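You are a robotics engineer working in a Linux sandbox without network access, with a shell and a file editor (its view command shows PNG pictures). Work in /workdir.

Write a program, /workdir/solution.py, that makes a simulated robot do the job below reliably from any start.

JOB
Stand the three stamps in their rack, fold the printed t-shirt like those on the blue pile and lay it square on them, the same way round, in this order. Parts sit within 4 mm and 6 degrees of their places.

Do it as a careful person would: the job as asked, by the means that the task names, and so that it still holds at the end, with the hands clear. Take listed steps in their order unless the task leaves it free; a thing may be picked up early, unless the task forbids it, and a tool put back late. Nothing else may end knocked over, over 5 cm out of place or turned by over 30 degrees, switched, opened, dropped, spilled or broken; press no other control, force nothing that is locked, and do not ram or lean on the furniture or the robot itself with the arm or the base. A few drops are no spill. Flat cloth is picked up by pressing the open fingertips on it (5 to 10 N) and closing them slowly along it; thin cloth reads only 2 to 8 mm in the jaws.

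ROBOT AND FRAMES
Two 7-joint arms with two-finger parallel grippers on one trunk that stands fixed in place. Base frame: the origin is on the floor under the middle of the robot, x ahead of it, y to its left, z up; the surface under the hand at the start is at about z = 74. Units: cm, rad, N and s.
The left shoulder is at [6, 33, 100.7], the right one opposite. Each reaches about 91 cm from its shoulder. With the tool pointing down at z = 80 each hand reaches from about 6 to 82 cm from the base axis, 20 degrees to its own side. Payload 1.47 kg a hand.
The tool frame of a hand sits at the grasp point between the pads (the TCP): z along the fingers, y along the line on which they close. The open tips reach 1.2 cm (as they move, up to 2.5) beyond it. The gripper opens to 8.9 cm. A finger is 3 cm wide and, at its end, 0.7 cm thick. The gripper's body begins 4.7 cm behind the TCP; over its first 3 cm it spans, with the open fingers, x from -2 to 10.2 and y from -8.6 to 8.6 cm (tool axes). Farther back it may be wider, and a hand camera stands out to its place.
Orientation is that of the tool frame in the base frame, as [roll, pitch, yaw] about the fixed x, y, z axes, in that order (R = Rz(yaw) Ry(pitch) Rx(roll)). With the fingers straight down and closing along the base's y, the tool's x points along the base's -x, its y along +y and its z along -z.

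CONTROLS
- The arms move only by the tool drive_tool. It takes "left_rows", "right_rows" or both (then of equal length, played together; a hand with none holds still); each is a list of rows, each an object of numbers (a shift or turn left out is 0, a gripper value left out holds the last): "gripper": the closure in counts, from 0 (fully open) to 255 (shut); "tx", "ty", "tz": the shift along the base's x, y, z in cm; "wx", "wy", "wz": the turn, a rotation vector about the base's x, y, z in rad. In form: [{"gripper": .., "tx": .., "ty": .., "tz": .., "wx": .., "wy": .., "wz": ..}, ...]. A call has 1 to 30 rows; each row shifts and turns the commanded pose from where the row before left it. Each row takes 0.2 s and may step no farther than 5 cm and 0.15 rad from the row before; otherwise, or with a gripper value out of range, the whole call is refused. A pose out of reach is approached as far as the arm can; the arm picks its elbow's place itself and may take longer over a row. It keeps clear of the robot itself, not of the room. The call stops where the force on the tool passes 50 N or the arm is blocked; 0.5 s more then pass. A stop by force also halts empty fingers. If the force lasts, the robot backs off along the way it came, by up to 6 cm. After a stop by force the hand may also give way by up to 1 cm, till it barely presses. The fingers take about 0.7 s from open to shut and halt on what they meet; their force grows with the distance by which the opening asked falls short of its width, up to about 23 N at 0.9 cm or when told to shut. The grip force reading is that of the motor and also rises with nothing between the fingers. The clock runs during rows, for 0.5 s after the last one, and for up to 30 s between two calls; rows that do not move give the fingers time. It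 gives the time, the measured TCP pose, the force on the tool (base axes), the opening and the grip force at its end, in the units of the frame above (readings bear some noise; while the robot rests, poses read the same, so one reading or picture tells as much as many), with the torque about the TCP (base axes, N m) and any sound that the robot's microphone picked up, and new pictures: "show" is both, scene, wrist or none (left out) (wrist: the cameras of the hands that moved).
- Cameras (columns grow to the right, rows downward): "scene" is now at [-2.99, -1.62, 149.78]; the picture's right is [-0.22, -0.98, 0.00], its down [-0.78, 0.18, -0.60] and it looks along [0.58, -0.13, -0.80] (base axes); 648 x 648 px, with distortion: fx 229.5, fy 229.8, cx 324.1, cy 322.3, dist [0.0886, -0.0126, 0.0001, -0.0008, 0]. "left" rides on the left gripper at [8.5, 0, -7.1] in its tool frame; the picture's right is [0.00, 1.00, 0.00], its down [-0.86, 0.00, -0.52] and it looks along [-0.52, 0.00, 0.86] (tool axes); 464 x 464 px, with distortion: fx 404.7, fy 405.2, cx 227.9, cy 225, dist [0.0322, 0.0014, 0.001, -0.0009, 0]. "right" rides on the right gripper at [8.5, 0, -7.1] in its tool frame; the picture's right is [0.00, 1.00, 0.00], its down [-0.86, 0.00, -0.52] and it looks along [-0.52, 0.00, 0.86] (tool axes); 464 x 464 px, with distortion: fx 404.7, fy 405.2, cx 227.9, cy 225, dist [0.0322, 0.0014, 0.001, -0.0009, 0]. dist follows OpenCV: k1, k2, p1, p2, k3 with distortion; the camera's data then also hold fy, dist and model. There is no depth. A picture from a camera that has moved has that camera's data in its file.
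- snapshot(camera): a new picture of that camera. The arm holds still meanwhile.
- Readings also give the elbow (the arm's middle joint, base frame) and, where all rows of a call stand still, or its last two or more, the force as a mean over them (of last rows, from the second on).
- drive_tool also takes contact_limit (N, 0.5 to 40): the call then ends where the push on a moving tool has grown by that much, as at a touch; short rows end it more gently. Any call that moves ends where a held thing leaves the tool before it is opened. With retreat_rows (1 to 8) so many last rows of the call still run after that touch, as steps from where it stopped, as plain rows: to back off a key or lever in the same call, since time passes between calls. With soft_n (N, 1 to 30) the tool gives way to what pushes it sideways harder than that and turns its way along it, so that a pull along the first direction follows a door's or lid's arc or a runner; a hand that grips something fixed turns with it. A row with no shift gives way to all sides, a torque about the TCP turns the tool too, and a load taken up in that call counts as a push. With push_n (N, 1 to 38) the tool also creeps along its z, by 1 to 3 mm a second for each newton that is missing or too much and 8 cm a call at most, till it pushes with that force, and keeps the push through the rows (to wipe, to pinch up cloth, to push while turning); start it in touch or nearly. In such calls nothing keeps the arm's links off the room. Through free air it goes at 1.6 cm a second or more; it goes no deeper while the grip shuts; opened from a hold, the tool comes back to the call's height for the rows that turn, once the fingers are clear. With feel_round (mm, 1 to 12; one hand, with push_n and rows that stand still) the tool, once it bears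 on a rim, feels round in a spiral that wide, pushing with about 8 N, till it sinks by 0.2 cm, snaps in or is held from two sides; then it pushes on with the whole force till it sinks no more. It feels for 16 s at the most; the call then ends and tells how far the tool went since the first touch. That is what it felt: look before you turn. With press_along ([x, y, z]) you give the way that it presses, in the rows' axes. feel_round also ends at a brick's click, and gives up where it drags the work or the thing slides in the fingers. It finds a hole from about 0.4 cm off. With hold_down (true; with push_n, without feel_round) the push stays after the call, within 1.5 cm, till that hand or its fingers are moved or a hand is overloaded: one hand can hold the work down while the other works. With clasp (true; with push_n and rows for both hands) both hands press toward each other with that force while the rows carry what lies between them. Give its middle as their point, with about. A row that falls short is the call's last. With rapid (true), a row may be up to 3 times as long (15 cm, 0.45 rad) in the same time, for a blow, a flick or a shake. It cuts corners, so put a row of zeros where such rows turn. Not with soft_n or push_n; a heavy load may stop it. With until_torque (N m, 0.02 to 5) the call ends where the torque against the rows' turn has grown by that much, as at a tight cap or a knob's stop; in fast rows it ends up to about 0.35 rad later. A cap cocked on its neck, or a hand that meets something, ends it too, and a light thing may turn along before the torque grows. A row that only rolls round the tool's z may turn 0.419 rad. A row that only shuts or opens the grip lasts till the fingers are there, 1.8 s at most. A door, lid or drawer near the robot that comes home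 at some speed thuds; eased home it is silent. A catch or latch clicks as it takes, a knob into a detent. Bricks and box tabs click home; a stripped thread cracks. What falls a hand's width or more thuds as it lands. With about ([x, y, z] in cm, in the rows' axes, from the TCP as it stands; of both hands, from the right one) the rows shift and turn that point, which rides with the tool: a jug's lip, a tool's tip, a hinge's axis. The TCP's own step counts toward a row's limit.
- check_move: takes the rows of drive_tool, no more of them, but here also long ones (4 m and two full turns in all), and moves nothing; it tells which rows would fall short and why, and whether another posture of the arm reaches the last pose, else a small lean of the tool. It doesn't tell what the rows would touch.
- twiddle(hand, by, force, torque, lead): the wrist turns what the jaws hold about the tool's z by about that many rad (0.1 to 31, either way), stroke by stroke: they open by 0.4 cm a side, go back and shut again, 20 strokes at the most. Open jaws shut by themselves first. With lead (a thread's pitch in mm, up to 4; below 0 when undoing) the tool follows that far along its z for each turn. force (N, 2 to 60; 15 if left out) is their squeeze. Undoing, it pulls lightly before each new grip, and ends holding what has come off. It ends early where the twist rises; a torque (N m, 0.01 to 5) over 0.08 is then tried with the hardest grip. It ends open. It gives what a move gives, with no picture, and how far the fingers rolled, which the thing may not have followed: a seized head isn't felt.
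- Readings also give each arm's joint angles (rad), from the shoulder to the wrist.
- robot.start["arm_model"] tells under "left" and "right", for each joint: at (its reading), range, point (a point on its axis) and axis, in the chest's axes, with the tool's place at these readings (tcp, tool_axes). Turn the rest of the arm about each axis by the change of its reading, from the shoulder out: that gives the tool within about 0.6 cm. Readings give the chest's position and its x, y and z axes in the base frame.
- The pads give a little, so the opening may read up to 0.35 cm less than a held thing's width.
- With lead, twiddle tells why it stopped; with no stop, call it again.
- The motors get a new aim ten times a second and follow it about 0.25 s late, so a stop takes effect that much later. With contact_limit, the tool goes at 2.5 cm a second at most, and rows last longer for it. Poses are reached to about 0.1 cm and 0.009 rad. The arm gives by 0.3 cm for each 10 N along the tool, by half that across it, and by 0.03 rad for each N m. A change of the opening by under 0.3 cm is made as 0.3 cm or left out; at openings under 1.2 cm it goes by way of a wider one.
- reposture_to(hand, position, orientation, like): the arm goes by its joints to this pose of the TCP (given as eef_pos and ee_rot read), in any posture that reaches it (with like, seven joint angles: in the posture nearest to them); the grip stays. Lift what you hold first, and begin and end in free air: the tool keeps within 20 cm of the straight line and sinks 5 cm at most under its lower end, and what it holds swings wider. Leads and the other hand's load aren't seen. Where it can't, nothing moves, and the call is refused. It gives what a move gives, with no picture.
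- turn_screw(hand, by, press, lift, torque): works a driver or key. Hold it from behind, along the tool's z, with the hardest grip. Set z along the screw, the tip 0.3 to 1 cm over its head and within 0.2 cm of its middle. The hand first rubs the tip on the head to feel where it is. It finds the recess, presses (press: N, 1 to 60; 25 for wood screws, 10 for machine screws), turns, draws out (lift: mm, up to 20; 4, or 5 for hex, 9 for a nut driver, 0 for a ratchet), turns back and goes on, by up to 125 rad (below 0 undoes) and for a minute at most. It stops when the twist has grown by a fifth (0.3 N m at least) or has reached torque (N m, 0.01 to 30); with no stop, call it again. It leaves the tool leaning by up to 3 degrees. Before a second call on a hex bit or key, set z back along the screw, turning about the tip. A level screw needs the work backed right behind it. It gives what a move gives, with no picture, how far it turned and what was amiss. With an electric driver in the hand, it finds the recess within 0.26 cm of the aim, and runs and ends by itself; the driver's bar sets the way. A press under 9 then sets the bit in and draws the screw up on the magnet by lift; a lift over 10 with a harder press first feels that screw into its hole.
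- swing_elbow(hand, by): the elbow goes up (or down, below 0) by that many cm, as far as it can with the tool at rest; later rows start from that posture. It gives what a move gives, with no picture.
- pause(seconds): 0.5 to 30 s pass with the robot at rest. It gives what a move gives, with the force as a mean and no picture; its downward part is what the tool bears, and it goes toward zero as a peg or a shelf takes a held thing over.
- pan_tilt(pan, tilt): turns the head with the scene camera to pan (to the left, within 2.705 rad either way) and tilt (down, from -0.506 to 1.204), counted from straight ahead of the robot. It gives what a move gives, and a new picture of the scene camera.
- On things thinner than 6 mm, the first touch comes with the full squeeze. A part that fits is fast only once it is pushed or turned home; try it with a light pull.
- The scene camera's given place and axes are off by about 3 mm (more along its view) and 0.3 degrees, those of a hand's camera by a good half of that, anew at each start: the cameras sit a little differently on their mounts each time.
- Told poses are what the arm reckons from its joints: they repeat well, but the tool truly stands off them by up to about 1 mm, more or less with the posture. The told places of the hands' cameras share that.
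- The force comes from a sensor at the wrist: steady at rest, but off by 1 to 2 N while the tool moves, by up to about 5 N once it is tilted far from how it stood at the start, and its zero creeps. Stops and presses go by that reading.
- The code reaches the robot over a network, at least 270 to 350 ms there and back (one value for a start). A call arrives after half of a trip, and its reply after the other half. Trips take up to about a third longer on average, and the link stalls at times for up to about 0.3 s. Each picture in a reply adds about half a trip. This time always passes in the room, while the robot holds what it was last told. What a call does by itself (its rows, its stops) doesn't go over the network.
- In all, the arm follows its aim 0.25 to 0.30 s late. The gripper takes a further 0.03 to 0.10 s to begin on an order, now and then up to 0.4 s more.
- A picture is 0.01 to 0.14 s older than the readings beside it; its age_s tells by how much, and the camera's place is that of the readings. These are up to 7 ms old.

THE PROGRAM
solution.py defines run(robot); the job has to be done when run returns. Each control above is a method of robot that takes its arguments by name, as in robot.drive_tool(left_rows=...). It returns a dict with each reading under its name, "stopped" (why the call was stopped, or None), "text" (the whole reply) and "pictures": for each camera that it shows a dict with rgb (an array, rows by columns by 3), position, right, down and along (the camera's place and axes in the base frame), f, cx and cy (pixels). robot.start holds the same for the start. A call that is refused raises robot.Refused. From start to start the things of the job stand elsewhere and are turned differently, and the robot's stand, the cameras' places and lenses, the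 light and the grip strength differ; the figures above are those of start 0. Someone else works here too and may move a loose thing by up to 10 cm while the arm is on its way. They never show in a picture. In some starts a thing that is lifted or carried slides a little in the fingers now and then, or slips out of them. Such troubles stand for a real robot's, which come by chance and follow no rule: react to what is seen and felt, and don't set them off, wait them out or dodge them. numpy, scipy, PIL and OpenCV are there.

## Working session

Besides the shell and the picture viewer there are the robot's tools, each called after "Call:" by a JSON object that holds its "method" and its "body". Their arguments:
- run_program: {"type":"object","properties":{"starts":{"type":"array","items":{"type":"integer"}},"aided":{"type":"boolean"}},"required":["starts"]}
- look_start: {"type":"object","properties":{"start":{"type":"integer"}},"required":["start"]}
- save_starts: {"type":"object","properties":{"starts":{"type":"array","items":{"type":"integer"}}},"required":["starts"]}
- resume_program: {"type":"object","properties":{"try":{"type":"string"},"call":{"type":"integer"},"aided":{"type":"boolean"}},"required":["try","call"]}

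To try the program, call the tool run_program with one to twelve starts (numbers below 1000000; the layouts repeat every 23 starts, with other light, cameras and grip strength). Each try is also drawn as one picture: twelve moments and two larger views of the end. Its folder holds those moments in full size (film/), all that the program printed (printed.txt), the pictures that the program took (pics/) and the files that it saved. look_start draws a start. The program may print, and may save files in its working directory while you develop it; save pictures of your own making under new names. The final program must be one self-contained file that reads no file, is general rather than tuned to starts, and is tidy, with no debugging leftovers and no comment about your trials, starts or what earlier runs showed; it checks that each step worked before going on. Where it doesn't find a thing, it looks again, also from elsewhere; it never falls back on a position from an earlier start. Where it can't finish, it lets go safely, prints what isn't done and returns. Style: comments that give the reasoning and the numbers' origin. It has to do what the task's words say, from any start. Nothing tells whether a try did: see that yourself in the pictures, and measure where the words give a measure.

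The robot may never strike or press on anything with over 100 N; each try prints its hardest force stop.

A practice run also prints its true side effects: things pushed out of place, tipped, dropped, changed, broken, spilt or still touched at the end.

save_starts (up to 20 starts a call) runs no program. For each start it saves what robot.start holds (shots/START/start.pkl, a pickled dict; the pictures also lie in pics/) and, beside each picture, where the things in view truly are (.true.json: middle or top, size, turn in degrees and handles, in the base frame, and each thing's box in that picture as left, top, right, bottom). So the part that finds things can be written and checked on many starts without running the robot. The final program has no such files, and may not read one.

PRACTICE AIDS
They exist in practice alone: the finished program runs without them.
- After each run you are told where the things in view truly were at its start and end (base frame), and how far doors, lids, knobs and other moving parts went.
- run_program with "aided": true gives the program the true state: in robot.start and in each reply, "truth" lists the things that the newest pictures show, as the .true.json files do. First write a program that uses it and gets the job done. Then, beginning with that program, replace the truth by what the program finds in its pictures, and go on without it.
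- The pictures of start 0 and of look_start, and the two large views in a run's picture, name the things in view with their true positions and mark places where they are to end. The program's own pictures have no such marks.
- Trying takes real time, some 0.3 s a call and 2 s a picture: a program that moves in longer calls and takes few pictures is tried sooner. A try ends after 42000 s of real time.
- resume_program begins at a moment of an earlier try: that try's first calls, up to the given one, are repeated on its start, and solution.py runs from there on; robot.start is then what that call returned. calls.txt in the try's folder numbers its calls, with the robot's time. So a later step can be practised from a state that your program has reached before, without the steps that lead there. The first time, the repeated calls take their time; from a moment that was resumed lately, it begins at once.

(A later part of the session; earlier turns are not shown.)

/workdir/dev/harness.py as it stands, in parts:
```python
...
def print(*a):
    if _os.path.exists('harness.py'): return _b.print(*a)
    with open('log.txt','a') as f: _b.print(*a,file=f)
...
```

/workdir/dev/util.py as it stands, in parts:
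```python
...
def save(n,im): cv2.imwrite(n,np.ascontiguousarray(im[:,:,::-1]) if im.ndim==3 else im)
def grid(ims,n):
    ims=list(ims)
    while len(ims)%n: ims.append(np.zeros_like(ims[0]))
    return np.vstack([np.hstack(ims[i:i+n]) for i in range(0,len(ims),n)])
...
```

View /workdir/runs/015_start1/film.png

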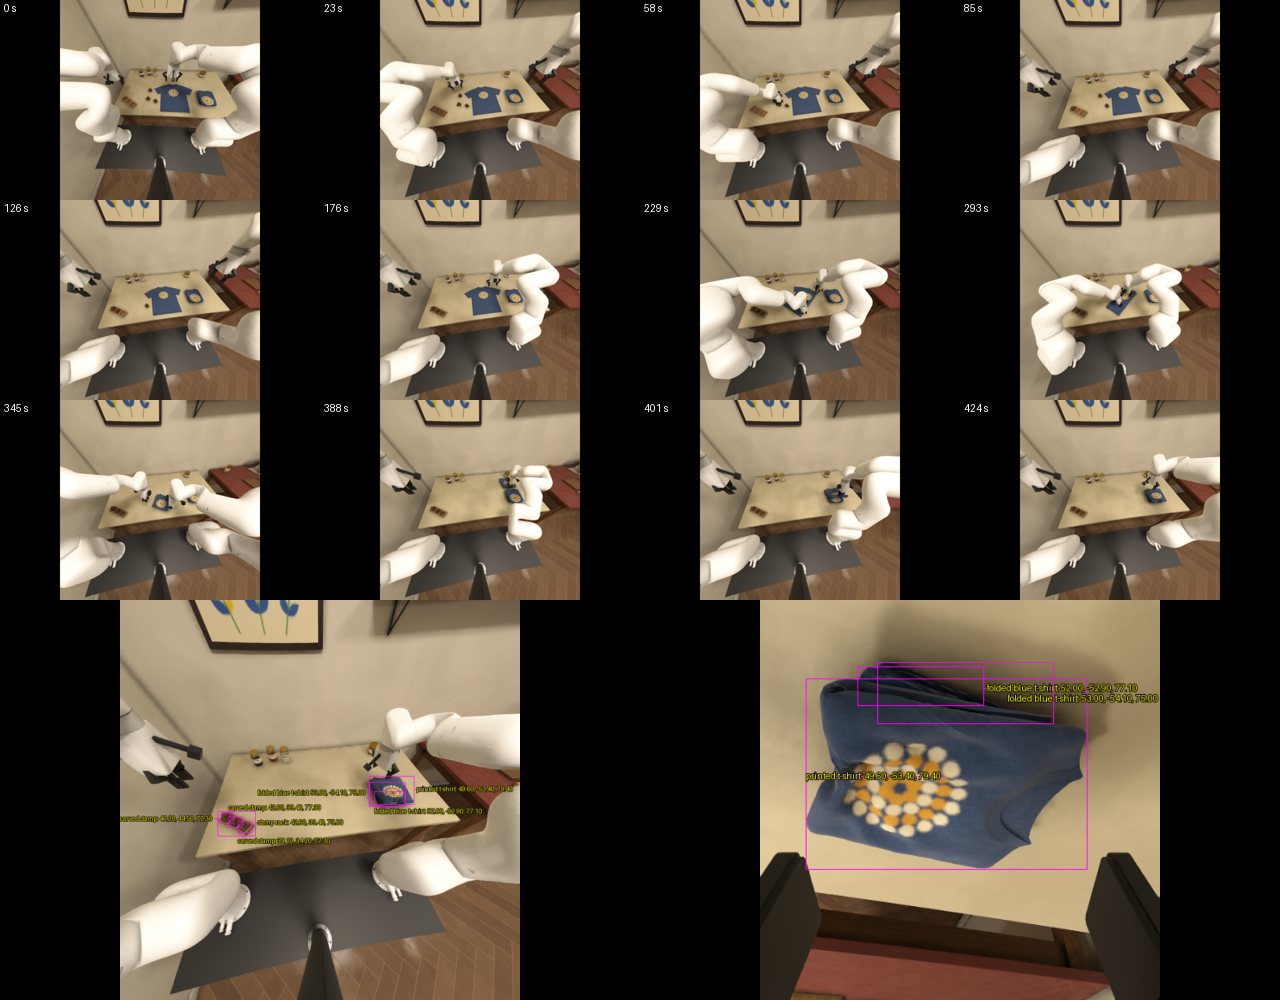

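```bash
cd /workdir/dev; cat p2_stamps.py
```

```text
# ----------------------------------------------------------------------- seeing stamps

# Sizes as close hand pictures show them, as boxes (half x, half y, bottom, top) in each
# thing's own axes, whose origin is the middle of its underside.
STAMP_BLOCK = (2.3, 2.0, 0.0, 1.6)
STAMP_HANDLE = (1.0, 1.4, 1.6, 4.6)
STAMP_SHAPE = [box_corners(*STAMP_BLOCK), box_corners(*STAMP_HANDLE)]
# Its edges (half x, half y, height, corner): the block's are rounded by about 1.5 mm and the
# handle's by 4 mm, so they show a little inside the boxes.
STAMP_RINGS = ((2.25, 1.95, 0.03, 0.25), (2.26, 1.96, 1.55, 0.25), (0.92, 1.32, 4.45, 0.45))
RACK = (3.3, 9.6, 0.0, 2.0)
RACK_SHAPE = [box_corners(*RACK)]
POCKET = (2.4, 2.1, 0.0, 1.0)  # so a stamp has 1 mm of play on each side
POCKET_FLOORS = ((0, -6.2, 1.0), (0, 0, 1.0), (0, 6.2, 1.0))
RIM = TABLE + RACK[3]


def pockets_of(rack):
    return [Place(*floor, rack.yaw) for floor in rack.to_base(POCKET_FLOORS)]


def fallen_shape(turn, tilt):
    """A stamp that has fallen over, with its handle pointing along the place's x."""
    block, handle = ((corners - (0, 0, STAMP_BLOCK[3])) @ spin([0, 0, turn]) @ spin([0, -tilt, 0])
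                     for corners in STAMP_SHAPE)
    return [corners - (0, 0, block[:, 2].min()) for corners in (block, handle)]


def match_outline(plan, evidence, shape, near, within, turns=180):
    """Search turns and places up to `within` from `near` for where a wooden thing's outline
    fits best. `evidence` is 1 on wood, -1 off it and 0 where that is not known. Gives the
    place and the share of the thing's area that agrees, less any wood just around it."""
    best = (None, -1.0)
    allowed = np.linalg.norm(plan.points[..., :2] - near[:2], axis=-1) <= within
    centre = np.round((near - plan.corner)[:2] * plan.scale).astype(int)
    for yaw in range(0, turns, 5):
        inside = plan.silhouette(Place(*plan.to_base(centre)[:2], near[2], yaw), shape)
        around = plan.grown(inside, 1.0)
        left, top, width, height = cv2.boundingRect(around.astype(np.uint8))
        window = np.s_[top:top + height, left:left + width]
        anchor = (int(centre[0] - left), int(centre[1] - top))
        agrees, spills = (cv2.filter2D(image, -1, mask[window].astype(np.float32), anchor=anchor,
                                       borderType=cv2.BORDER_CONSTANT)
                          for image, mask in ((evidence, inside),
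                                              (np.maximum(evidence, 0), around & ~inside)))
        score = np.where(allowed, (agrees - spills) / inside.sum(), -1)
        cell = np.unravel_index(score.argmax(), score.shape)
        if score[cell] > best[1]:
            best = (Place(*plan.points[cell][:2], near[2], yaw), score[cell])
    return best


def evidence_of(mask, plan, table):
    """The floor is wooden too, so nothing is known where it is the background."""
    known = plan.seen & table.holds(plan.picture.onto_level(plan.points, TABLE))
    return (known * (2.0 * mask - 1)).astype(np.float32)


def wood_or_rubber(plan):
    """A fallen stamp may show its face: blue like the cloth, but small and next to wood."""
    wood, blue = plan.wood(), plan.seen & (plan.of(plan.picture.blueness) > 0.2)
    shirt = plan.grown(~plan.grown(plan.seen & ~blue, 2.5) & blue, 4)
    rubber = blue & ~shirt & plan.grown(wood, 4)
    return wood | ~plan.grown(~plan.grown(wood | rubber, 0.6), 0.6) & plan.grown(rubber, 1.5)


def ring(half_x, half_y, z, trim):
    """Edge marks every 1.5 mm along a level rectangle's sides, leaving out `trim` at each
    corner. A mark is two points close together, which give its place and direction."""
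    marks = []
    for side in (-1, 1):
        marks += [[(side * half_x, y, z), (side * half_x, y + 0.05, z)]
                  for y in np.arange(trim - half_y, half_y - trim, 0.15)]
        marks += [[(x, side * half_y, z), (x + 0.05, side * half_y, z)]
                  for x in np.arange(trim - half_x, half_x - trim, 0.15)]
    return np.array(marks)


def hidden_by(picture, points, place, box, margin):
    """Which points have the box, grown by `margin`, between them and the camera."""
    eye = place.to_own(picture.origin)
    rays = place.to_own(points) - eye
    corners = box_corners(*box)
    hits = (np.stack([corners[0] - margin, corners[-1] + margin])[:, None] - eye) / (rays + 1e-9)
    enters, leaves = hits.min(axis=0).max(axis=1), hits.max(axis=0).min(axis=1)
    return (enters < leaves) & (enters < 1)


def stamp_marks(picture, stamp):
    """The stamp's edges that the camera sees."""
    marks = stamp.to_base(np.concatenate([ring(*sizes) for sizes in STAMP_RINGS]))
    return marks[~hidden_by(picture, marks[:, 0], stamp, STAMP_BLOCK, -0.07)
                 & ~hidden_by(picture, marks[:, 0], stamp, STAMP_HANDLE, -0.2)]


def rack_marks(picture, rack, stamps=()):
    """The rack's edges that the camera sees: its top and foot, the pockets' rims and floors."""
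    marks = rack.to_base(np.concatenate([ring(*RACK[:2], z, 0.15) for z in RACK[2:]]))
    marks = [marks[~hidden_by(picture, marks[:, 0], rack, RACK, -0.01)]]
    for pocket in pockets_of(rack):
        floor, rim = (pocket.to_base(ring(*POCKET[:2], z, 0.15)) for z in POCKET[2:])
        at_rim = pocket.to_own(picture.onto_level(floor[:, 0], rim[0, 0, 2]))
        marks += [rim, floor[(np.abs(at_rim[:, :2]) < POCKET[:2]).all(axis=1)]]
    marks = np.concatenate(marks)
    for stamp, box in product(stamps, (STAMP_BLOCK, STAMP_HANDLE)):
        marks = marks[~hidden_by(picture, marks[:, 0], stamp, box, 0.25)]
    return marks


def fit_edges(picture, place, marks, slack, turn_slack=0.0):
    """Shift a thing by up to `slack` and turn it by up to `turn_slack` until its edge marks lie
    on the picture's edges. Gives the new place and the edges' mean strength there (0 to 1)."""
    marks = marks[sample(picture.clear, picture.project(marks[:, 0])) > 0.99]
    if len(marks) < 20:
        return place, 0.0
    along = np.diff(picture.project(marks), axis=1)[:, 0]
    along /= np.linalg.norm(along, axis=1, keepdims=True)
    own = place.to_own(marks[:, 0])
    # A first grid of 1.5 pixels cannot step over an edge; two finer ones follow.
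    step = 1.5 * np.linalg.norm(place.pos - picture.origin) / picture.focal[0]
    turn_step = np.degrees(step / np.abs(own[:, :2]).max())
    counts = int(np.ceil(slack / step)), int(np.ceil(turn_slack / turn_step))
    for _ in range(3):
        shifts, turns = (size * np.arange(-count, count + 1)
                         for size, count in zip((step, turn_step), counts))
        shifts = np.array(list(product(shifts, shifts, [0])))
        trials = []
        for turn in turns:
            turned = place._replace(yaw=place.yaw + turn)
            pixels = picture.project(turned.to_base(own) + shifts[:, None])
            strengths = picture.edge_strength(pixels, along).mean(axis=1)
            trials.append((strengths.max(), turned.shifted(shifts[strengths.argmax()])))
        strength, place = max(trials)
        step, turn_step, counts = step / 3, turn_step / 3, (2, 2 if turn_slack else 0)
    return place, strength


def fit_stamp(picture, stamp, slack, turn_slack=0.0):
    return fit_edges(picture, stamp, stamp_marks(picture, stamp), slack, turn_slack)


def spot_rack(picture, table, near, within):
    """The rack's rough place, or None."""
    plan = Plan(picture, (*near[:2], RIM), within + 14, 2 if within > 20 else 4)
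    rack, score = match_outline(plan, evidence_of(plan.wood(), plan, table), RACK_SHAPE,
                                np.array([*near[:2], TABLE]), within)
    return rack if score > 0.45 else None


def spot_loose_stamps(picture, table, rack, seated):
    """Rough places of stamp-sized pieces of wood outside the rack, the clearest first."""
    plan = Plan(picture, (60, 0, RIM), 65, 3)
    light = plan.of(picture.light)
    # The shirts' print is as red as wood, but much lighter than a stamp (0.9 under the table).
    wood = evidence_of(wood_or_rubber(plan), plan, table) > 0
    wood &= ndimage.gaussian_filter(light, 1) < np.median(light[plan.bare()]) - 0.45
    wood &= ~plan.grown(plan.silhouette(rack, RACK_SHAPE), 1.0)
    for pocket in seated:
        wood &= ~plan.grown(plan.silhouette(pocket, STAMP_SHAPE), 1.0)
    # Jars stand along the wall, beyond any reach with the fingers down.
    wood &= np.min([np.linalg.norm((plan.points - shoulder)[..., :2], axis=-1)
                    for shoulder in SHOULDER.values()], axis=0) < 84
    depth = ndimage.gaussian_filter(ndimage.distance_transform_edt(wood) / plan.scale, 1.0)
    spots = []
    while depth.max() > 1.1 and len(spots) < 5:  # a whole stamp is 2 cm deep
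        spots.append(plan.points[np.unravel_index(depth.argmax(), depth.shape)])
        depth[np.linalg.norm(plan.points - spots[-1], axis=-1) < 3.8] = 0
    return spots


def spot_stamp(picture, table, rack, near):
    """The place of the stamp at about `near` (None if there is none) and whether it stands."""
    plan, near = Plan(picture, (*near[:2], RIM), 10, 8), np.array([*near[:2], TABLE])
    evidence = evidence_of(wood_or_rubber(plan), plan, table)
    evidence *= ~plan.grown(plan.silhouette(rack, RACK_SHAPE), 0.3)
    stamp, outline = match_outline(plan, evidence, STAMP_SHAPE, near, 3.0)
    stamp, edges = max((fit_stamp(picture, stamp._replace(yaw=stamp.yaw + turn), 0.3, 6)
                        for turn in (0, 90)), key=lambda fit: fit[1])
    note('spot_stamp', stamp, outline, edges)  #DEV
    if outline > 0.4 and edges > 0.56:  # edges score 0.62 or more standing, 0.5 or less fallen
        return stamp, True
    # It rests on one of the block's sides, or on an edge of the block and one of the handle.
    stamp, outline = max((match_outline(plan, evidence, fallen_shape(*lie), near, 3.0, 360)
                          for lie in ((0, 90), (0, 115), (90, 102))), key=lambda fit: fit[1])
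    note('fallen', stamp, outline)  #DEV
    return (stamp if outline > 0.35 else None), False


def spot_change(before, after):
    """The middle of a stamp-sized change on the rack between two (picture, rack) pairs, or None.
    Both were taken from the same place over the rack, so the hand's shadow cancels."""
    grid = np.stack(np.meshgrid(np.arange(-7, 7, 0.2), np.arange(-13, 13, 0.2), [3.0]), -1)[:, :, 0]
    change, seen = 0, 1
    for sign, (picture, rack) in zip((-1, 1), (before, after)):
        pixels = picture.project(rack.to_base(grid))
        change += sign * sample(picture.light, pixels)
        seen *= sample(picture.clear, pixels) > 0.99
    changed = seen * (np.abs(change - np.median(change)) > 0.15)
    share = ndimage.gaussian_filter(changed.astype(float), 7)  # 1.4 cm
    share *= (np.abs(grid[..., :2]) < np.add(RACK[:2], 1)).all(axis=-1)
    middle = after[1].to_base(grid[np.unravel_index(share.argmax(), share.shape)])
    note('on rack', share.max(), middle)  #DEV
    return middle if share.max() > 0.62 else None  # a stamp changes 0.7 or more


def holds_stamp(picture, pocket):
    """A seated stamp shows its handle's top; the grain of an empty floor scores half that."""
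    top = pocket.to_base(ring(*STAMP_RINGS[-1]))
    strength = fit_edges(picture, pocket, top, 0.1)[1]
    note('handle', strength)  #DEV
    return strength > 0.34


# ---------------------------------------------------------------------- placing stamps

class StampJob:
    """Puts the stamps into the rack with the left hand, on whose side they stand."""

    HAND = "left"
    CARRY = 7.6  # a carried stamp's height: 2 cm over the handles of those in the rack

    def __init__(self, arms, table):
        self.arms, self.table = arms, table
        self.rack = None
        self.filled = []  # indices of the pockets that hold a stamp
        self.tidy_view = None  # a picture of the rack with nothing but those on it, and its place

    @property
    def seated(self):
        return [pockets_of(self.rack)[index] for index in self.filled]

    def run(self):
        """Each round looks at how things stand, and then does one thing about it."""
        in_vain = 0
        for rounds_left in range(14, -1, -1):  # a stamp that drops may take three more rounds
            stray = self.inspect_rack()
            if len(self.filled) == 3:
                return
            if rounds_left == 0 or in_vain == 2:
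                break
            if stray is not None and self.take_off_rack(stray):
                continue
            stamp, stands = self.find_stamp()
            if stands:
                self.transfer(stamp)
            elif stamp is not None:
                self.stand_up(stamp)
            else:
                in_vain += 1
        raise Trouble(f"only {len(self.filled)} of the stamps are in the rack")

    def overviews(self):
        """Pictures to search in: first the head's, then the hand's from several places."""
        self.arms.park(self.HAND)
        yield self.arms.picture("scene")
        for back, right in ((22, 35), (22, 55), (22, 18), (40, 35)):
            point = np.array([self.table.front + back, self.table.left - right, TABLE])
            yield self.look_at(point, 45)

    def look_at(self, point, distance, across=None):
        """`across` is the yaw of a thing whose y axis should run across the picture."""
        yaw = bearing(point - SHOULDER[self.HAND]) + 125  # keeps the wrist off its ends
        if across is not None:
            yaw += wrap(across - yaw, 180)
        return self.arms.look_down(self.HAND, point, distance, yaw)

    def rack_guesses(self):
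        if self.rack is not None:
            yield self.rack
        for picture in self.overviews():
            rack = spot_rack(picture, self.table, (60, 15), 50)
            if rack is not None:
                yield rack

    def inspect_rack(self):
        """Measure the rack from close above and check the stamps that were put in it. Gives the
        spot where one has dropped onto it, or None."""
        self.arms.open_wide(self.HAND)
        for guess in self.rack_guesses():
            picture = self.look_at(guess.pos, 30, across=guess.yaw)
            rack = spot_rack(picture, self.table, guess, 3.0)
            if rack is None:
                continue
            rack = rack._replace(yaw=guess.yaw + wrap(rack.yaw - guess.yaw, 180))
            stamps = [pockets_of(rack)[index] for index in self.filled]
            rack, fit = fit_edges(picture, rack, rack_marks(picture, rack, stamps), 0.7, 4)
            note('rack', rack, fit)  #DEV
            if fit > 0.4:
                self.rack = rack
                if self.tidy_view is None:
                    self.filled = list(range(3))
                sure = [index for index, pocket in zip(self.filled, self.seated)
                        if holds_stamp(picture, pocket)]
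                if self.tidy_view is None or len(sure) > self.tidy_view[2]:
                    self.tidy_view = picture, rack, len(sure)
                self.filled = sure
                return spot_change(self.tidy_view[:2], (picture, rack))
        raise Trouble("the rack was not found")

    def find_stamp(self):
        for overview in self.overviews():
            for spot in spot_loose_stamps(overview, self.table, self.rack, self.seated):
                stamp, stands = spot_stamp(self.look_at(spot, 27), self.table, self.rack, spot)
                if stamp is not None:
                    return stamp, stands
        return None, False

    @staticmethod
    def grip_on(stamp, turn, lean):
        """The hand's pose on a stamp's handle, the lowest corner of the tips 5 mm over the
        block. The fingers shut along the stamp's y at a `turn` of 0 or 180, else along x."""
        rot = tool(stamp.yaw + turn, lean)
        tips = 0.5 + 1.2 * abs(np.sin(np.radians(lean))) + STAMP_BLOCK[3]
        middle = stamp.pos + (0, 0, tips + 1.1 * np.cos(np.radians(lean)))
        return Waypoint(middle - (tip_length(0) - 1.1) * rot[:, 2], rot)

    def choose_grip(self, stamp, pocket):
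        """The grip that reaches both stamp and pocket with the least lean and turning. A far
        place is reached by leaning, and the stamp stays upright if both leans are the same."""
        options = []
        for turn, flip, lean in product(range(0, 360, 90), (0, 180), (0, -12, 12, -22, 20, -35)):
            ends = (self.grip_on(stamp, turn, lean), self.grip_on(pocket, turn + flip, lean))
            rolls = [wrist_roll(self.HAND, way) for way in ends]
            need = max(stretch(self.HAND, raised(way, height))
                       for way in ends for height in (0, self.CARRY))
            if need < MAX_STRETCH and max(np.abs(rolls)) < 150:
                cost = 5 * abs(lean) + abs(rolls[0] - rolls[1]) + 0.3 * max(np.abs(rolls))
                options.append((cost, turn, flip, lean))
        if not options:
            raise Trouble("a stamp or its pocket is out of reach")
        return min(options)[1:]

    def transfer(self, stamp):
        """One go at bringing a stamp to a pocket. The caller looks at what came of it."""
        # The farthest pocket first: a leaning hand then has no stamp beneath it.
        index = max((index for index in range(3) if index not in self.filled), key=lambda index:
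                    np.linalg.norm(pockets_of(self.rack)[index].pos - SHOULDER[self.HAND]))
        turn, flip, lean = self.choose_grip(stamp, pockets_of(self.rack)[index])
        note('grip', index, turn, flip, lean)  #DEV
        handle = 2 * STAMP_HANDLE[1 if turn % 180 == 0 else 0]
        held = self.pick(stamp, turn, lean, handle)
        if held and self.insert(held, index, turn + flip, lean):
            self.filled.append(index)
        elif held and held.is_held():
            self.set_down(self.grip_on(stamp, turn, lean))
        self.let_go()

    def let_go(self):
        opening = min(self.arms.opening(self.HAND) + 1.4, FULL_OPENING)
        now = self.arms.pose(self.HAND)._replace(opening=opening)
        self.arms.move(self.HAND, now, now, now, raised(now, 4, step=2), raised(now, 12))

    def seize(self, grip):
        """Come down on a fallen stamp with the fingers wide. True if they shut on something."""
        arms = self.arms
        arms.travel(self.HAND, drawn_in(self.HAND, raised(grip, 12)._replace(opening=7.5)))
        arms.move(self.HAND, raised(grip, 6), grip, contact_limit=4)
        arms.move(self.HAND, *[arms.pose(self.HAND)._replace(opening=width)
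                               for width in (6, 5, 4, 3, 0, 0)], show="wrist")
        note('seize', arms.opening(self.HAND))  #DEV
        return 1.5 < arms.opening(self.HAND) < 2 * RACK[0] - 0.5

    def stand_up(self, stamp):
        """Take a fallen stamp by the sides of its block and tip it back by 80 degrees, from
        where it settles on its face. The camera lets the hand lean 25 degrees to its side."""
        middle = stamp.to_base((0, 0, 2.1))
        grip, tipped = (Waypoint(middle - 1.2 * rot[:, 2], rot)
                        for rot in (tool(stamp.yaw + 180, lean) for lean in (25, -55)))
        if abs(wrist_roll(self.HAND, grip)) > 140 or stretch(self.HAND, grip) > MAX_STRETCH:
            # The hand cannot get there, so this go only turns the stamp by a quarter.
            grip = Waypoint(middle + (0, 0, 1.2), tool(stamp.yaw))
            if abs(wrist_roll(self.HAND, grip)) > 90:
                grip = grip._replace(rot=tool(stamp.yaw + 180))
            tipped = grip._replace(
                rot=spin([0, 0, -90 * np.sign(wrist_roll(self.HAND, grip))]) @ grip.rot)
        if self.seize(grip):
            self.set_down(tipped)
        self.let_go()

    def take_off_rack(self, spot):
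        """Bring a stamp that has dropped onto the rack back to the table, however it lies. The
        fingers shut across the rack, clear of the stamps in it. False if they catch nothing."""
        grip = min((tips_at((*spot[:2], RIM + 0.3 + abs(lean) / 50), tool(self.rack.yaw + turn, lean))
                    for turn, lean in product((-90, 90), (0, -15, 15, -30))),
                   key=lambda way: (max(stretch(self.HAND, way), MAX_STRETCH),
                                    abs(wrist_roll(self.HAND, way)) > 90))._replace(opening=None)
        caught = self.seize(grip)
        if caught:
            self.set_down(raised(grip, TABLE - RIM))
        self.let_go()
        return caught

    def pick(self, stamp, turn, lean, handle):
        """Shut the fingers on the handle. Gives the held stamp, or None if it is not there."""
        arms, opening = self.arms, handle + 1.8
        arms.travel(self.HAND, drawn_in(self.HAND, raised(self.grip_on(stamp, turn, lean), 11)))
        above = raised(self.grip_on(stamp, turn, lean), self.CARRY, step=1.5)
        arms.move(self.HAND, above._replace(opening=opening), above, show="wrist")
        # The rack will be seen from this same height, so the camera's own error cancels.
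        stamp, fit = fit_stamp(arms.picture(self.HAND), stamp, 0.6, 4)
        note('pick', stamp, fit)  #DEV
        if fit < 0.42:
            return None
        grip = self.grip_on(stamp, turn, lean)
        if not arms.move(self.HAND, raised(grip, 3.5), grip, contact_limit=5, show="wrist"):
            return None
        # Someone may have moved it meanwhile.
        if fit_stamp(arms.picture(self.HAND), stamp, 0.2)[1] < 0.35:
            return None
        arms.move(self.HAND, *[arms.pose(self.HAND)._replace(opening=width)
                               for width in (handle + 0.6, handle - 0.2, 0, 0)], show="wrist")
        if abs(arms.opening(self.HAND) - handle) > 0.35:
            return None
        # Shutting has moved the stamp to the middle between the fingers, and only that way.
        picture, across = arms.picture(self.HAND), grip.rot[:, 1]
        centred, _ = fit_stamp(picture, stamp, 0.5)
        held = HeldStamp(arms, self.HAND, picture,
                         stamp.shifted((centred.pos - stamp.pos) @ across * across))
        note('held', held.offset, (centred.pos - stamp.pos) @ grip.rot, _)  #DEV
        return held

    def carry_to(self, goal):
        """Carry at a level by rows, turning the way round that the wrist allows."""
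        start = self.arms.pose(self.HAND)
        turn = bearing(goal.rot[:, 1]) - bearing(start.rot[:, 1])
        by_wrist = MIRROR[self.HAND] * (wrist_roll(self.HAND, start) - wrist_roll(self.HAND, goal))
        turn = by_wrist + wrap(turn - by_wrist)
        lifted = raised(start, goal.pos[2] - start.pos[2], step=1.5)
        path = [Waypoint(lifted.pos + share * (goal.pos - lifted.pos),
                         spin([0, 0, share * turn]) @ start.rot, step=2.5)
                for share in (1 / 3, 2 / 3, 1)]
        if dev_drop(self, lifted, path): return False  #DEV
        return self.arms.move(self.HAND, lifted, *path, goal, goal, show="wrist")

    def insert(self, held, index, turn, lean):
        """Bring the held stamp down into a pocket. False if it is not seated."""
        arms = self.arms
        # Of the four corners to lead with, first those that the arm reaches best.
        corners = sorted(product((-1, 1), (-1, 1), [0]), key=lambda corner: stretch(
            self.HAND, self.way_in(self.grip_on(pockets_of(self.rack)[index], turn, lean),
                                   pockets_of(self.rack)[index], corner)[0]))
        for corner in corners[:2]:
            pockets = pockets_of(self.rack)
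            above = self.grip_on(pockets[index]._replace(z=TABLE + self.CARRY), turn, lean)
            arrived = self.carry_to(above)
            picture = arms.picture(self.HAND)
            if not arrived or not held.is_held() or abs(held.slid_by(picture)) > 0.15:
                return False
            marks = rack_marks(picture, self.rack, [held.place()] + self.seated)
            marks = marks[np.linalg.norm(marks[:, 0] - pockets[index].pos, axis=1) < 8]
            pocket, fit = fit_edges(picture, pockets[index], marks, 0.8)
            note('pocket', pocket.pos - pockets[index].pos, fit)  #DEV
            if fit < 0.42:
                return False
            arms.move(self.HAND, *self.way_in(held.pose_for(pocket), pocket, corner), contact_limit=6, show="wrist")
            if not held.is_held():
                return False
            height = held.place().z - held.slid_by(arms.picture(self.HAND)) - pocket.z
            note('down', height, corner)  #DEV
            if abs(height) < 0.35:
                return True
        return False

    @staticmethod
    def way_in(seated, pocket, corner):
        """The hand's path to its pose `seated`. The play is no more than the arm's own error,
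        so the stamp goes in corner first: tilted, it dips that corner in well clear of the
        walls, slides it into the pocket's corner, comes upright about it and sinks."""
        pivot = pocket.to_base(np.multiply(corner, STAMP_BLOCK[:3]))
        axis = np.cross((0, 0, 1), spin([0, 0, pocket.yaw]) @ corner)

        def way(slope, from_walls, depth, step):
            turn = spin(slope * axis)
            target = pocket.to_base(np.multiply(corner, np.subtract(POCKET[:3], from_walls))
                                    + (0, 0, POCKET[3] - depth))
            return Waypoint(target + turn @ (seated.pos - pivot), turn @ seated.rot, step=step)

        # With a slope of 9 degrees and that corner 3.5 mm deep, the other corners stay 2.5 mm
        # over the rim. Each waypoint comes twice, as the arm would cut the corners otherwise.
        ways = (way(9, 0.55, -0.5, 1.5), way(9, 0.55, 0.35, 0.4), way(9, -0.05, 0.35, 0.3),
                way(0, -0.03, 0.35, 0.25), way(0, 0.02, 1.4, 0.25))
        return [way for way in ways for _ in range(2)]

    def set_down(self, wish):
        """Lower the held stamp until it touches, with the hand's pose as near to `wish` as bare
        table and the arm allow. A leaning hand needs room under its body too."""
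        plan = Plan(self.arms.picture("scene"), (*wish.pos[:2], TABLE), 35, 1)
        bare = plan.bare() & self.table.holds(plan.points)
        low = ~plan.grown(~ndimage.binary_closing(bare | plan.cloth()), 5) * 1.0
        options = [(np.inf, wish)]
        for spot, turn in product(plan.points[~plan.grown(~bare, 5)][::3], range(-180, 180, 30)):
            way = Waypoint(np.array([*spot[:2], wish.pos[2]]), spin([0, 0, turn]) @ wish.rot)
            body = spot - np.outer((7, 14), way.rot[:, 2] * (1, 1, 0))
            # Under 25 cm of stretch the elbow is bent as far as it goes.
            if (25 < stretch(self.HAND, way) < MAX_STRETCH - 2
                    and abs(wrist_roll(self.HAND, way)) < 120
                    and sample(low, plan.to_cells(body)).all()):
                options.append((np.linalg.norm(way.pos - wish.pos) + 0.1 * abs(turn), way))
        way = min(options, key=lambda option: option[0])[1]
        self.carry_to(raised(way, self.CARRY))
        self.arms.move(self.HAND, raised(way, -0.5, step=0.4), contact_limit=4)


class HeldStamp:
    """A stamp that rides with the hand."""

    def __init__(self, arms, hand, picture, stamp):
        self.arms, self.hand = arms, hand
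        pose = arms.pose(hand)
        self.opening = arms.opening(hand)
        self.offset = (stamp.pos - pose.pos) @ pose.rot
        # The flat pads have squared the stamp to the fingers.
        self.turn = 90 * round((stamp.yaw - bearing(pose.rot[:, 1])) / 90)
        shape = np.zeros(picture.light.shape, np.uint8)
        fill_hull(shape, picture.project(stamp.to_base(STAMP_SHAPE[1])))
        shape = (ndimage.binary_dilation(shape, iterations=5)
                 & ndimage.binary_erosion(picture.clear, iterations=4))
        self.pixels = np.argwhere(shape)[:, ::-1].astype(float)
        self.edges = self.level_edges(picture, 0)

    def level_edges(self, picture, rows):
        return picture.edge_strength(self.pixels + (0, rows), np.array([[1.0, 0.0]]))

    def slid_by(self, picture):
        """How far the stamp has slid down. The camera rides with the hand, so the stamp's edges
        stay put unless it does; a centimetre moves the handle's up by about 25 rows."""
        shift = max(range(-60, 2), key=lambda rows:
                    np.corrcoef(self.edges, self.level_edges(picture, rows))[0, 1])
        note('slid', shift)  #DEV
        return -shift / 25

    def is_held(self):
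        return abs(self.arms.opening(self.hand) - self.opening) < 0.4

    def place(self):
        pose = self.arms.pose(self.hand)
        return Place(*(pose.pos + pose.rot @ self.offset), bearing(pose.rot[:, 1]) + self.turn)

    def pose_for(self, goal):
        """The hand's pose that has the stamp at `goal`, or half a turn from it."""
        pose, now = self.arms.pose(self.hand), self.place()
        turn = spin([0, 0, wrap(goal.yaw - now.yaw, 180)])
        return Waypoint(goal.pos + turn @ (pose.pos - now.pos), turn @ pose.rot)
```

```bash
cd /workdir/dev; cat mock.py own.py st.py pile.py ev.py util.py; ls ../runs/015_start1; sed -n '/PACKET/,$p' ../runs/015_start1/log.txt | cut -c1-330
```

```text
# kinematic mock: replays saved pictures to catch plain coding errors in the shirt part
from util import *
import sys,copy
exec(''.join(open(f).read() for f in ('p1_base.py','p2_stamps.py','p3_see.py','p4_fold.py','harness.py','e5.py')))
class Fake:
    class Refused(Exception): pass
    truth=None
    def __init__(s,n): s.start=load(n); s.st={k:v for k,v in s.start.items() if k!='pictures'}; s.worst=0
    def rep(s): return dict(s.st,pictures={},text='',stopped=None)
    def chk(s,h):
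        w=Waypoint(np.array(s.st[h+'_eef_pos']),Rotation.from_euler('xyz',s.st[h+'_ee_rot']).as_matrix())
        if (stretch(h,w)>63.4 or abs(wrist_roll(h,w))>163) and np.linalg.norm(w.pos-s.worst)>9: s.worst=w.pos; print('   !!',h,w.pos.round(1),round(stretch(h,w),1),round(wrist_roll(h,w)))
    def drive_tool(s,**k):
        for h in HANDS:
            for r in k.get(h+'_rows',[]):
                s.st[h+'_eef_pos']=np.add(s.st[h+'_eef_pos'],[r['tx'],r['ty'],r['tz']])
                s.st[h+'_ee_rot']=(Rotation.from_rotvec([r['wx'],r['wy'],r['wz']])*Rotation.from_euler('xyz',s.st[h+'_ee_rot'])).as_euler('xyz')
                if 'gripper' in r: s.st[h+'_gripper_width']=max(.35,8.9*(1-r['gripper']/255))
                s.chk(h)
        return s.rep()
    def check_move(s,**k): return {'text':''}
    def reposture_to(s,hand,position,orientation,like): s.st[hand+'_eef_pos']=position; s.st[hand+'_ee_rot']=orientation; s.chk(hand); return s.rep()
    def snapshot(s,camera): return {'pictures':{camera:s.start['pictures'][camera]}}
P=Picture(loadpic(sorted(glob.glob('../runs/006_start16/pics/*right.png'))[-1]),Picture(load(16)['pictures']['right']).table_colour())
FLAT=find_shirts(P,(55,-15,74.4),40,6)[0].point_collar(-90)
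def shape(stage):
    s=copy.copy(FLAT); p=s.points
    if stage>=1: p=p[p[:,1]>-9.2]
    if stage>=2: p=p[p[:,1]<9.4]
    if stage>=3: p=p[p[:,0]>-6.3]
    s.points=p; s.rim=p[np.array([len(x) for x in cKDTree(p).query_ball_point(p,0.18)])<5]; return s
SH=[shape(k) for k in range(4)]
for n in map(int,sys.argv[1:]):
    print('start',n); f=Fake(n); set_variant(f.start); arms=Arms(f); T=truth(n); sc=arms.picture('scene'); f.start=load(n); tb=find_table(sc)
    t=[t for t in T if t['name']=='stamp rack'][0]; c=[t for t in T if t['name'].startswith('printed')][0]['centre']
    j=ShirtJob(arms,tb,Place(*t['centre'][:2],74,t['yaw']))
    j.pile=[s for s in find_shirts(sc,(60,-40,77.5),70,2) if s.middle[1]<c[1]-25][0].point_collar(0).centre
    stage=[0]
    def measure(place,*a,**k):
        caller=sys._getframe(1).f_code.co_name
        if caller.startswith('fold'):
            stage[0]+=1
            if stage[0]==1: place=Place(*place.to_base((0,-4.5,0)),place.yaw)
        s=copy.copy(SH[stage[0]]); s.place=place; return s
    j.measure=measure; j.check_unmoved=lambda:None; j.shirt=measure(Place(c[0]+4.6,c[1],74.4,0)); j.find_both=lambda:None
    try: j.run()
    except Trouble as e: print('TROUBLE',e)
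# true hem corners / sleeve tips / neck in the shirt's measured axes, at each measure from the strip on
import re,sys,glob,numpy as np
for R in sorted(glob.glob(f'/workdir/runs/{sys.argv[1]}_start*'),key=lambda r:int(r.split('start')[1])):
    t=open(R+'/log.txt').read().split('SHIRT')[-1]; out=[]
    M=re.findall(r'# shirt (\[.*?\]) \S+ (\[\[.*?\]\]).*\n   T (\[.*?\]) (\S+) (\[\[.*?\]\]) (\[.*?\])',t)
    for p,box,c,top,oc,neck in M:
        p,box,oc=eval(p),np.array(eval(box)),np.array(eval(oc))
        if np.ptp(box[:,1])>30 or abs(p[2]-78.1)<.05: continue
        z=((oc[:,0]-p[0])+1j*(oc[:,1]-p[1]))/np.exp(1j*np.radians(p[3]))
        out.append((np.ptp(box[:,0])>30,'%.1fx%.1f t%s '%(*np.ptp(box,axis=0),top)+' '.join('%.0f,%.0f'%(a.real,a.imag) for a in z)))
    strips=[o for s,o in out if s]; pk=[o for s,o in out if not s]
    print(R.split('start')[1].ljust(3),' | '.join(o.ljust(42) for o in strips[-1:]+pk[:1]+pk[1:][-1:]))
# usage: st.py run starts which(index list of STEREO marks) ncols -- ortho picture + stereo height map, in the true pile's axes for the last one
from t11 import *
S=9
def heights(Ps,place,z0,half=(15,14)):
    xs=-np.arange(-half[0],half[0],1/S); ys=-np.arange(-half[1],half[1],1/S); X,Y=np.meshgrid(xs,ys,indexing='ij')
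    zs=np.arange(73.9,z0+5.2,0.12); base=place._replace(z=0).to_base(np.stack([X,Y,0*X],-1))
    T=[]
    for P in Ps:
        t=ndimage.gaussian_filter(P.light,1.0)-ndimage.gaussian_filter(P.light,5); T.append((t/np.sqrt(ndimage.gaussian_filter(t*t,5)+1e-5)).astype(np.float32))
    C=[]
    for z in zs:
        W=[cv2.remap(t,P.project(base+(0,0,z)).astype(np.float32),None,cv2.INTER_CUBIC) for t,P in zip(T,Ps)]
        C.append(cv2.GaussianBlur(np.var(W,axis=0),(0,0),5))
    H=ndimage.median_filter(zs[np.argmin(C,axis=0)],9); base[...,2]=H
    rgb=np.mean([cv2.remap(P.rgb,P.project(base).astype(np.float32),None,cv2.INTER_CUBIC) for P in Ps[:2]],axis=0)
    return (255*(rgb/255)**.75).astype(np.uint8),H,X,Y
if __name__=='__main__':
  ims=[]
  starts=sys.argv[2].split(',')
  if starts==['all']: starts=sorted((r.split('start')[1] for r in glob.glob(f'/workdir/runs/{sys.argv[1]}_start*')),key=int)
  for s in starts:
    run=f'{sys.argv[1]}_start{s}'; t=open(f'/workdir/runs/{run}/log.txt').read()
    M=re.findall(r'STEREO (.*)\n@(\d+)',t)
    for i in map(int,sys.argv[3].split(',')):
        if i>=len(M): continue
        place=Place(*eval(M[i][0])); n=int(M[i][1]); Ps=[getpic(run,n+k,'right') for k in range(3)]; z0=74
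        if place.z>79:
            p=max((x for x in Ps[0].truth if x['name'].startswith('folded')),key=lambda x:x['centre'][2],default=None)
            if p is None or p['centre'][2]<76: p=[x for l in runpics(run)[1] for x in l[4] if x['name'].startswith('folded') and x['centre'][2]>76][-1]
            place=Place(*p['centre'],p['yaw']+90); z0=78.1
        rgb,H,X,Y=heights(Ps,place,z0); H=H-z0
        hm=cv2.applyColorMap((np.clip((H+.5)/5,0,1)*255).astype(np.uint8),cv2.COLORMAP_TURBO)[...,::-1].copy()
        for im in (rgb,hm): cv2.rectangle(im,(int((14-9.45)*S),int((15-11.45)*S)),(int((14+9.45)*S),int((15+11.45)*S)),(255,255,255),1)
        m=(abs(X+1)<9)&(abs(Y)<8); cv2.putText(hm,'%.1f %.1f %.1f'%tuple(np.percentile(H[m],(10,50,95))),(3,16),0,.5,(255,255,255),1); cv2.putText(rgb,s,(3,16),0,.6,(255,0,0),2)
        ims+=[rgb,hm]
  save('a.png',grid(ims,int(sys.argv[4])))
# pile and shirt truth from the PACKET mark on
from util import *
import sys,re
for s in sys.argv[2].split(','):
    R,L=runpics(f'{sys.argv[1]}_start{s}'); txt=open(R+'/log.txt').read()
    n0=int(re.findall(r'@(\d+)',txt.split('PACKET')[-1])[0])
    for n,c,f,st,tr in L:
        if n>=n0 and c=='scene':
            print(s,n,np.round(st['right_eef_pos'],1).tolist(),np.round(st['right_wrist_force'],1).tolist(),[(t['centre'][:2],t.get('yaw',t.get('top_z'))) for t in tr if 'shirt' in t['name'] and t['centre'][1]<-25])
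# one line of events per start
import sys,re,glob
for R in sorted(glob.glob(f'/workdir/runs/{sys.argv[1]}_start*'),key=lambda r:int(r.split('start')[1])):
    out=[]; n=0; hs=[]
    for l in open(R+'/log.txt'):
        if l.startswith('SHIRT'): break
        m=re.match(r'@(\d+)',l)
        if m:
            n=m.group(1)
            if 'left the tool' in l: out.append('LEFT')
            elif 'stopped' in l and 'as much as' not in l or 'short' in l: out.append(f'STOP@{n}')
            continue
        w=l.split()
        if l.startswith('   #'):
            if w[1]=='handle':
                hs.append(w[2][1:])
                if len(hs)==3: out.append(f'|@{n} h'+''.join(hs)); hs=[]
            elif w[1]=='spot_stamp': out.append(f'sp({w[-2]},{w[-1]})')
            elif w[1]=='fallen': out.append(f'fall({w[-1]})@{n}')
            elif w[1]=='on': out.append(f'onrack({w[3]})')
            elif w[1]=='down': out.append(f'dn({w[2]})')
            elif w[1] in('pick','pocket') and float(w[-1])<0.5: out.append(f'{w[1]}({w[-1]})')
            elif w[1]=='slid' and abs(float(w[2]))>1: out.append(f'slid({w[2]})')
            elif w[1]=='seize': out.append(f'seize({w[2]})')
        else: out.append(l.strip()[:40])
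    print(R.split('start')[1]+':',' '.join(out)[:int(sys.argv[2]) if len(sys.argv)>2 else 2000])
import numpy as np, cv2, pickle, json, glob
def load(s): return pickle.load(open(f'/workdir/shots/{s}/start.pkl','rb'))
def truth(s):
    T={}
    out=[]
    for c in ['scene','left','right']:
        for t in json.load(open(f'/workdir/shots/{s}/pics/000_{c}.true.json'))['things']:
            k=(t['name'],tuple(t['centre']))
            if k not in T: T[k]=t
    return list(T.values())
def loadpic(path):
    p=json.load(open(path.replace('.png','.json')))
    p={k:(np.array(v) if isinstance(v,list) else v) for k,v in p.items()}
    p['rgb']=cv2.imread(path)[:,:,::-1].copy()
    return p
def project(p,P):
    P=np.asarray(P,float)-p['position']
    z=P@p['along']; x=P@p['right']/z; y=P@p['down']/z
    k1,k2,p1,p2,k3=p['dist']; r2=x*x+y*y
    g=1+k1*r2+k2*r2*r2+k3*r2**3
    xd=x*g+2*p1*x*y+p2*(r2+2*x*x); yd=y*g+p1*(r2+2*y*y)+2*p2*x*y
    uv=np.stack([p['f']*xd+p['cx'],p['fy']*yd+p['cy']],-1)
    uv[(z<=0)|(r2>4)]=-1000
    return uv
def ortho(p,x0,x1,y0,y1,z,s):
    xs=x1-(np.arange(int((x1-x0)*s))+.5)/s; ys=y1-(np.arange(int((y1-y0)*s))+.5)/s
    X,Y=np.meshgrid(xs,ys,indexing='ij')
    uv=project(p,np.stack([X,Y,np.full_like(X,z)],-1)).astype(np.float32)
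    return cv2.remap(p['rgb'],uv[...,0],uv[...,1],cv2.INTER_CUBIC)
def save(n,im): cv2.imwrite(n,np.ascontiguousarray(im[:,:,::-1]) if im.ndim==3 else im)
def grid(ims,n):
    ims=list(ims)
    while len(ims)%n: ims.append(np.zeros_like(ims[0]))
    return np.vstack([np.hstack(ims[i:i+n]) for i in range(0,len(ims),n)])
def runpics(run):
    """[(call no, camera, pic dict, state, truth)]"""
    R=glob.glob(f'/workdir/runs/{run}')[0]
    log=pickle.load(open(R+'/log.pkl','rb')); out=[]
    fs={c:[f for f in sorted(glob.glob(R+f'/pics/*_{c}.png')) if '/000_' not in f] for c in ('left','right','scene')}
    for n,c,pos,st,tr in log: out.append((n,c,fs[c].pop(0),st,tr))
    return R,out
calls.txt
film.png
log.pkl
log.txt
printed.txt
solution.py
PACKET
   # lean slide -9.0
@138 [365|1935] repos r:[46.33, -9.58, 88.54] F[-0.4, -0.5, -0.2] w8.87 e[12, -30, 130] j[0.5, 0.0, 0.1, 2.3, -0.2, 0.8, 1.2] 
@139 [367|1951] drive r:[46.26, -9.53, 77.08] F[-0.1, 0.0, 0.3] w8.87 e[17, -26, 127] j[0.6, 0.3, -0.0, 2.3, -0.3, 0.4, 1.3] scene 
   # strange 0.0
@140 [374|2135] drive r:[78.25, -34.12, 76.31] F[0.3, 1.2, 3.1] w8.93 e[34, -35, 111] j[-0.1, 1.0, 0.1, 1.1, -0.1, 0.9, 0.1] 
@141 [377|2225] drive r:[77.05, -54.32, 76.27] F[0.0, 0.9, 3.3] w8.93 e[33, -43, 108] j[-0.4, 1.2, 0.1, 0.9, -0.1, 1.0, -0.2] 
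@142 [379|2252] drive r:[74.29, -53.53, 89.81] F[0.1, -0.3, 0.2] w8.87 e[30, -42, 116] j[-0.4, 0.8, 0.1, 1.1, -0.1, 1.1, -0.2] 
@143 [381|2253] repos r:[75.48, -54.48, 107.61] F[0.5, -0.3, -0.2] w8.87 e[23, -41, 124] j[-0.5, 0.5, 0.2, 1.2, 0.1, 0.9, -0.4] 
@144 snapshot right 
   # shirt [75.94, -54.2, 76.0, -4.0] 432.36 [[-8.15, -9.96], [15.38, 10.31]] 1.0 [[-9.76, 9.13], [-9.86, 9.73], [-9.8, 9.98]]
   T [77.9, -54.7, 75.2] 77.9 [[86.1, -49.9, 75.0], [85.1, -59.6, 74.9], [82.4, -53.3, 74.5], [82.1, -57.8, 75.2]] [90.3, -55.1, 74.2] 0.31 {}
   # beside [27.44, 0.23, -2.9] -0.75
@145 [384|2256] repos r:[68.98, -53.5, 89.38] F[0.2, 0.3, -0.1] w8.87 e[29, -40, 119] j[-0.3, 0.7, -0.0, 1.2, 0.0, 1.2, 1.3] 
@146 [386|2257] drive r:[69.02, -53.52, 89.43] F[0.1, -0.2, 0.3] w5.0 e[29, -40, 119] j[-0.3, 0.8, -0.0, 1.2, 0.0, 1.2, 1.3] 
@147 [388|2269] drive r:[69.02, -53.52, 77.66] F[0.3, -0.3, 0.4] w5.0 e[31, -40, 115] j[-0.3, 0.9, -0.1, 1.3, 0.0, 1.0, 1.3] scene 
   # strange 172.75
@148 [392|2383] drive r:[69.24, -53.57, 76.86] F[0.3, 0.2, 6.7] w0.48 e[31, -41, 115] j[-0.3, 0.9, -0.1, 1.3, 0.1, 0.9, 1.3] 
@149 [396|2468] drive r:[63.39, -53.47, 86.91] F[0.2, -0.5, -0.5] w0.44 e[30, -40, 117] j[-0.3, 0.8, -0.1, 1.1, 0.0, 1.5, 1.3] scene right 
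   T [67.3, -54.2, 78.3] 86.6 [[74.3, -49.0, 74.9], [72.8, -58.9, 75.0], [70.4, -52.6, 74.7], [70.1, -57.1, 75.1]] [78.7, -54.8, 74.2] 0.25 {}
@150 [398|2539] drive r:[54.17, -53.21, 87.31] F[0.4, -0.4, -0.4] w0.44 e[23, -38, 125] j[-0.3, 0.5, -0.1, 1.7, -0.0, 1.3, 1.3] scene right 
   T [60.2, -54.0, 80.1] 87.1 [[66.6, -49.2, 75.0], [66.3, -58.2, 75.1], [64.2, -52.4, 77.9], [64.3, -57.1, 78.2]] [70.6, -54.3, 74.2] 0.25 {}
@151 [401|2614] drive r:[43.8, -52.51, 87.48] F[0.3, -0.4, -0.8] w0.44 e[15, -36, 129] j[-0.3, 0.2, -0.2, 2.1, -0.1, 1.1, 1.2] scene right 
   T [50.1, -53.4, 80.9] 87.2 [[57.9, -48.4, 78.9], [57.1, -57.4, 79.1], [53.8, -51.7, 78.7], [53.9, -56.4, 79.3]] [62.0, -53.7, 78.3] 0.28 {}
@152 [403|2682] drive r:[42.62, -52.44, 82.35] F[0.1, -0.4, 0.3] w0.44 e[12, -36, 130] j[-0.3, 0.1, -0.2, 2.4, 0.0, 0.6, 1.1] scene right 
   T [49.6, -53.4, 79.4] 82.1 [[57.9, -48.4, 79.0], [57.0, -57.4, 79.1], [53.8, -51.7, 78.7], [53.9, -56.4, 79.3]] [61.8, -53.6, 78.3] 0.3 {}
@153 [406|2738] drive r:[40.54, -52.22, 87.41] F[0.1, -0.3, -0.5] w3.43 e[7, -34, 130] j[-0.3, -0.1, -0.2, 2.5, -0.0, 0.8, 1.1] scene right 
   T [49.6, -53.4, 79.4] 82.2 [[57.9, -48.4, 79.0], [57.0, -57.4, 79.1], [53.8, -51.7, 78.7], [53.9, -56.4, 79.3]] [61.8, -53.6, 78.3] 0.3 {}
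@154 [408|2739] drive r:[40.57, -52.23, 87.46] F[0.2, -0.4, 0.0] w8.87 e[7, -34, 130] j[-0.3, -0.1, -0.2, 2.5, -0.0, 0.8, 1.1] 
@155 [409|2740] drive r:[40.6, -52.24, 89.98] F[0.1, -0.4, 0.0] w8.87 e[6, -34, 130] j[-0.3, -0.2, -0.2, 2.4, -0.0, 0.9, 1.2] 
@156 [412|2742] repos r:[47.5, -52.87, 111.67] F[0.2, -0.3, -0.1] w8.87 e[0, -30, 130] j[-0.5, -0.4, -0.0, 2.2, 0.3, 0.9, -0.7] 
@157 snapshot right 
   # shirt [47.25, -53.07, 80.1, -5.25] 423.25 [[-8.0, -9.67], [16.0, 10.9]] 1.0 [[-9.39, 9.08], [-9.64, 9.96], [-9.64, 10.84]]
   T [49.6, -53.4, 79.4] 82.2 [[57.9, -48.4, 79.0], [57.0, -57.4, 79.1], [53.8, -51.7, 78.7], [53.9, -56.4, 79.3]] [61.8, -53.6, 78.3] 0.3 {}
@158 [415|2744] repos r:[44.67, -52.83, 104.6] F[0.4, -0.3, 0.1] w8.87 e[-2, -29, 129] j[-0.5, -0.5, -0.1, 2.4, 0.4, 0.7, -0.8] 
@159 snapshot right 
STEREO [51.29, -52.83, 80.1, -5.25]
@160 [417|2746] drive r:[44.68, -47.82, 104.66] F[0.1, -0.3, -0.2] w8.87 e[-4, -28, 128] j[-0.5, -0.6, 0.0, 2.5, 0.4, 0.7, -0.7] right 
@161 [419|2748] drive r:[44.69, -57.83, 104.59] F[0.1, -0.1, -0.1] w8.87 e[0, -31, 130] j[-0.5, -0.4, -0.2, 2.3, 0.4, 0.8, -0.9] right 
@162 [421|2749] drive r:[39.68, -52.9, 104.55] F[0.2, -0.4, -0.2] w8.87 e[-6, -27, 127] j[-0.5, -0.6, -0.1, 2.5, 0.3, 0.8, -0.8] right 
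@163 [423|2751] repos r:[48.2, -40.13, 98.88] F[0.1, -0.4, 0.2] w8.87 e[5, -35, 130] j[0.2, -0.2, -0.3, 2.2, -0.3, 1.1, -1.8] 
@164 snapshot right 
```

```bash
cd /workdir/dev; python -c "
from util import *
ims=[]
for s in (8,10,15,16,0,2,3,6):
    im=cv2.imread(f'../runs/015_start{s}/film.png')[600:1000,760:1160,::-1].copy(); cv2.putText(im,str(s),(5,25),0,.9,(255,0,0),2); ims.append(im)
save('a.png',grid(ims,4))"; cat t11.py | head -12; python -c "
import json;print(open('/workdir/shots/0/pics/000_scene.true.json').read()[:2500].replace('\n','').replace('  ',''))"
```

```text
from util import *
import sys,re
exec(''.join(open(f).read() for f in ('p1_base.py','p2_stamps.py','harness.py')))
def getpic(run,n,cam='left'):
    R,L=runpics(run); tc=Picture(loadpic(R+f'/pics/000_{cam}.png')).table_colour()
    for m,c,f,st,tr in L:
        if m==n and c==cam:
            d=loadpic(f); P=Picture(d,tc); P.rgb=d['rgb']; P.truth=tr; P.st=st
            if cam!='scene':
                P.pose=Waypoint(np.array(st[cam+'_eef_pos']),Rotation.from_euler('xyz',st[cam+'_ee_rot']).as_matrix()); P.hide_fingers(P.pose,st[cam+'_gripper_width'])
            return P
def racks(run):
{"time_s": 0.0, "things": [{"name": "stamp rack", "centre": [57.5, 13.5, 75.0], "size": [6.6, 19.2, 2.0], "yaw": 180.0, "tilt": 0, "foot_top_z": [74.0, 76.0], "box": [227, 311, 279, 335]}, {"name": "carved stamp", "centre": [41.9, 6.9, 76.3], "size": [4.6, 4.0, 4.6], "yaw": 143.0, "tilt": 0, "foot_top_z": [74.0, 78.6], "box": [265, 345, 282, 361]}, {"name": "carved stamp", "centre": [48.8, 26.9, 76.3], "size": [4.6, 4.0, 4.6], "yaw": -168.0, "tilt": 0, "foot_top_z": [74.0, 78.6], "box": [209, 340, 224, 357]}, {"name": "carved stamp", "centre": [47.8, 16.4, 76.3], "size": [4.6, 4.0, 4.6], "yaw": 112.0, "tilt": 0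, "foot_top_z": [74.0, 78.6], "box": [238, 336, 255, 353]}, {"name": "printed t-shirt", "centre": [60.1, -20.0, 74.2], "corners": [[71.6, 5.2, 74.3], [37.0, -3.3, 74.2], [37.0, -36.6, 74.2], [71.6, -45.2, 74.3]], "top_z": 74.8, "own_corners": [[37.0, -3.3, 74.2], [37.0, -36.6, 74.2], [71.6, -45.2, 74.3], [71.6, 5.2, 74.3]], "lies_open": 1.0, "neck": [80.4, -20.0, 74.2], "box": [270, 270, 390, 361]}]}
```

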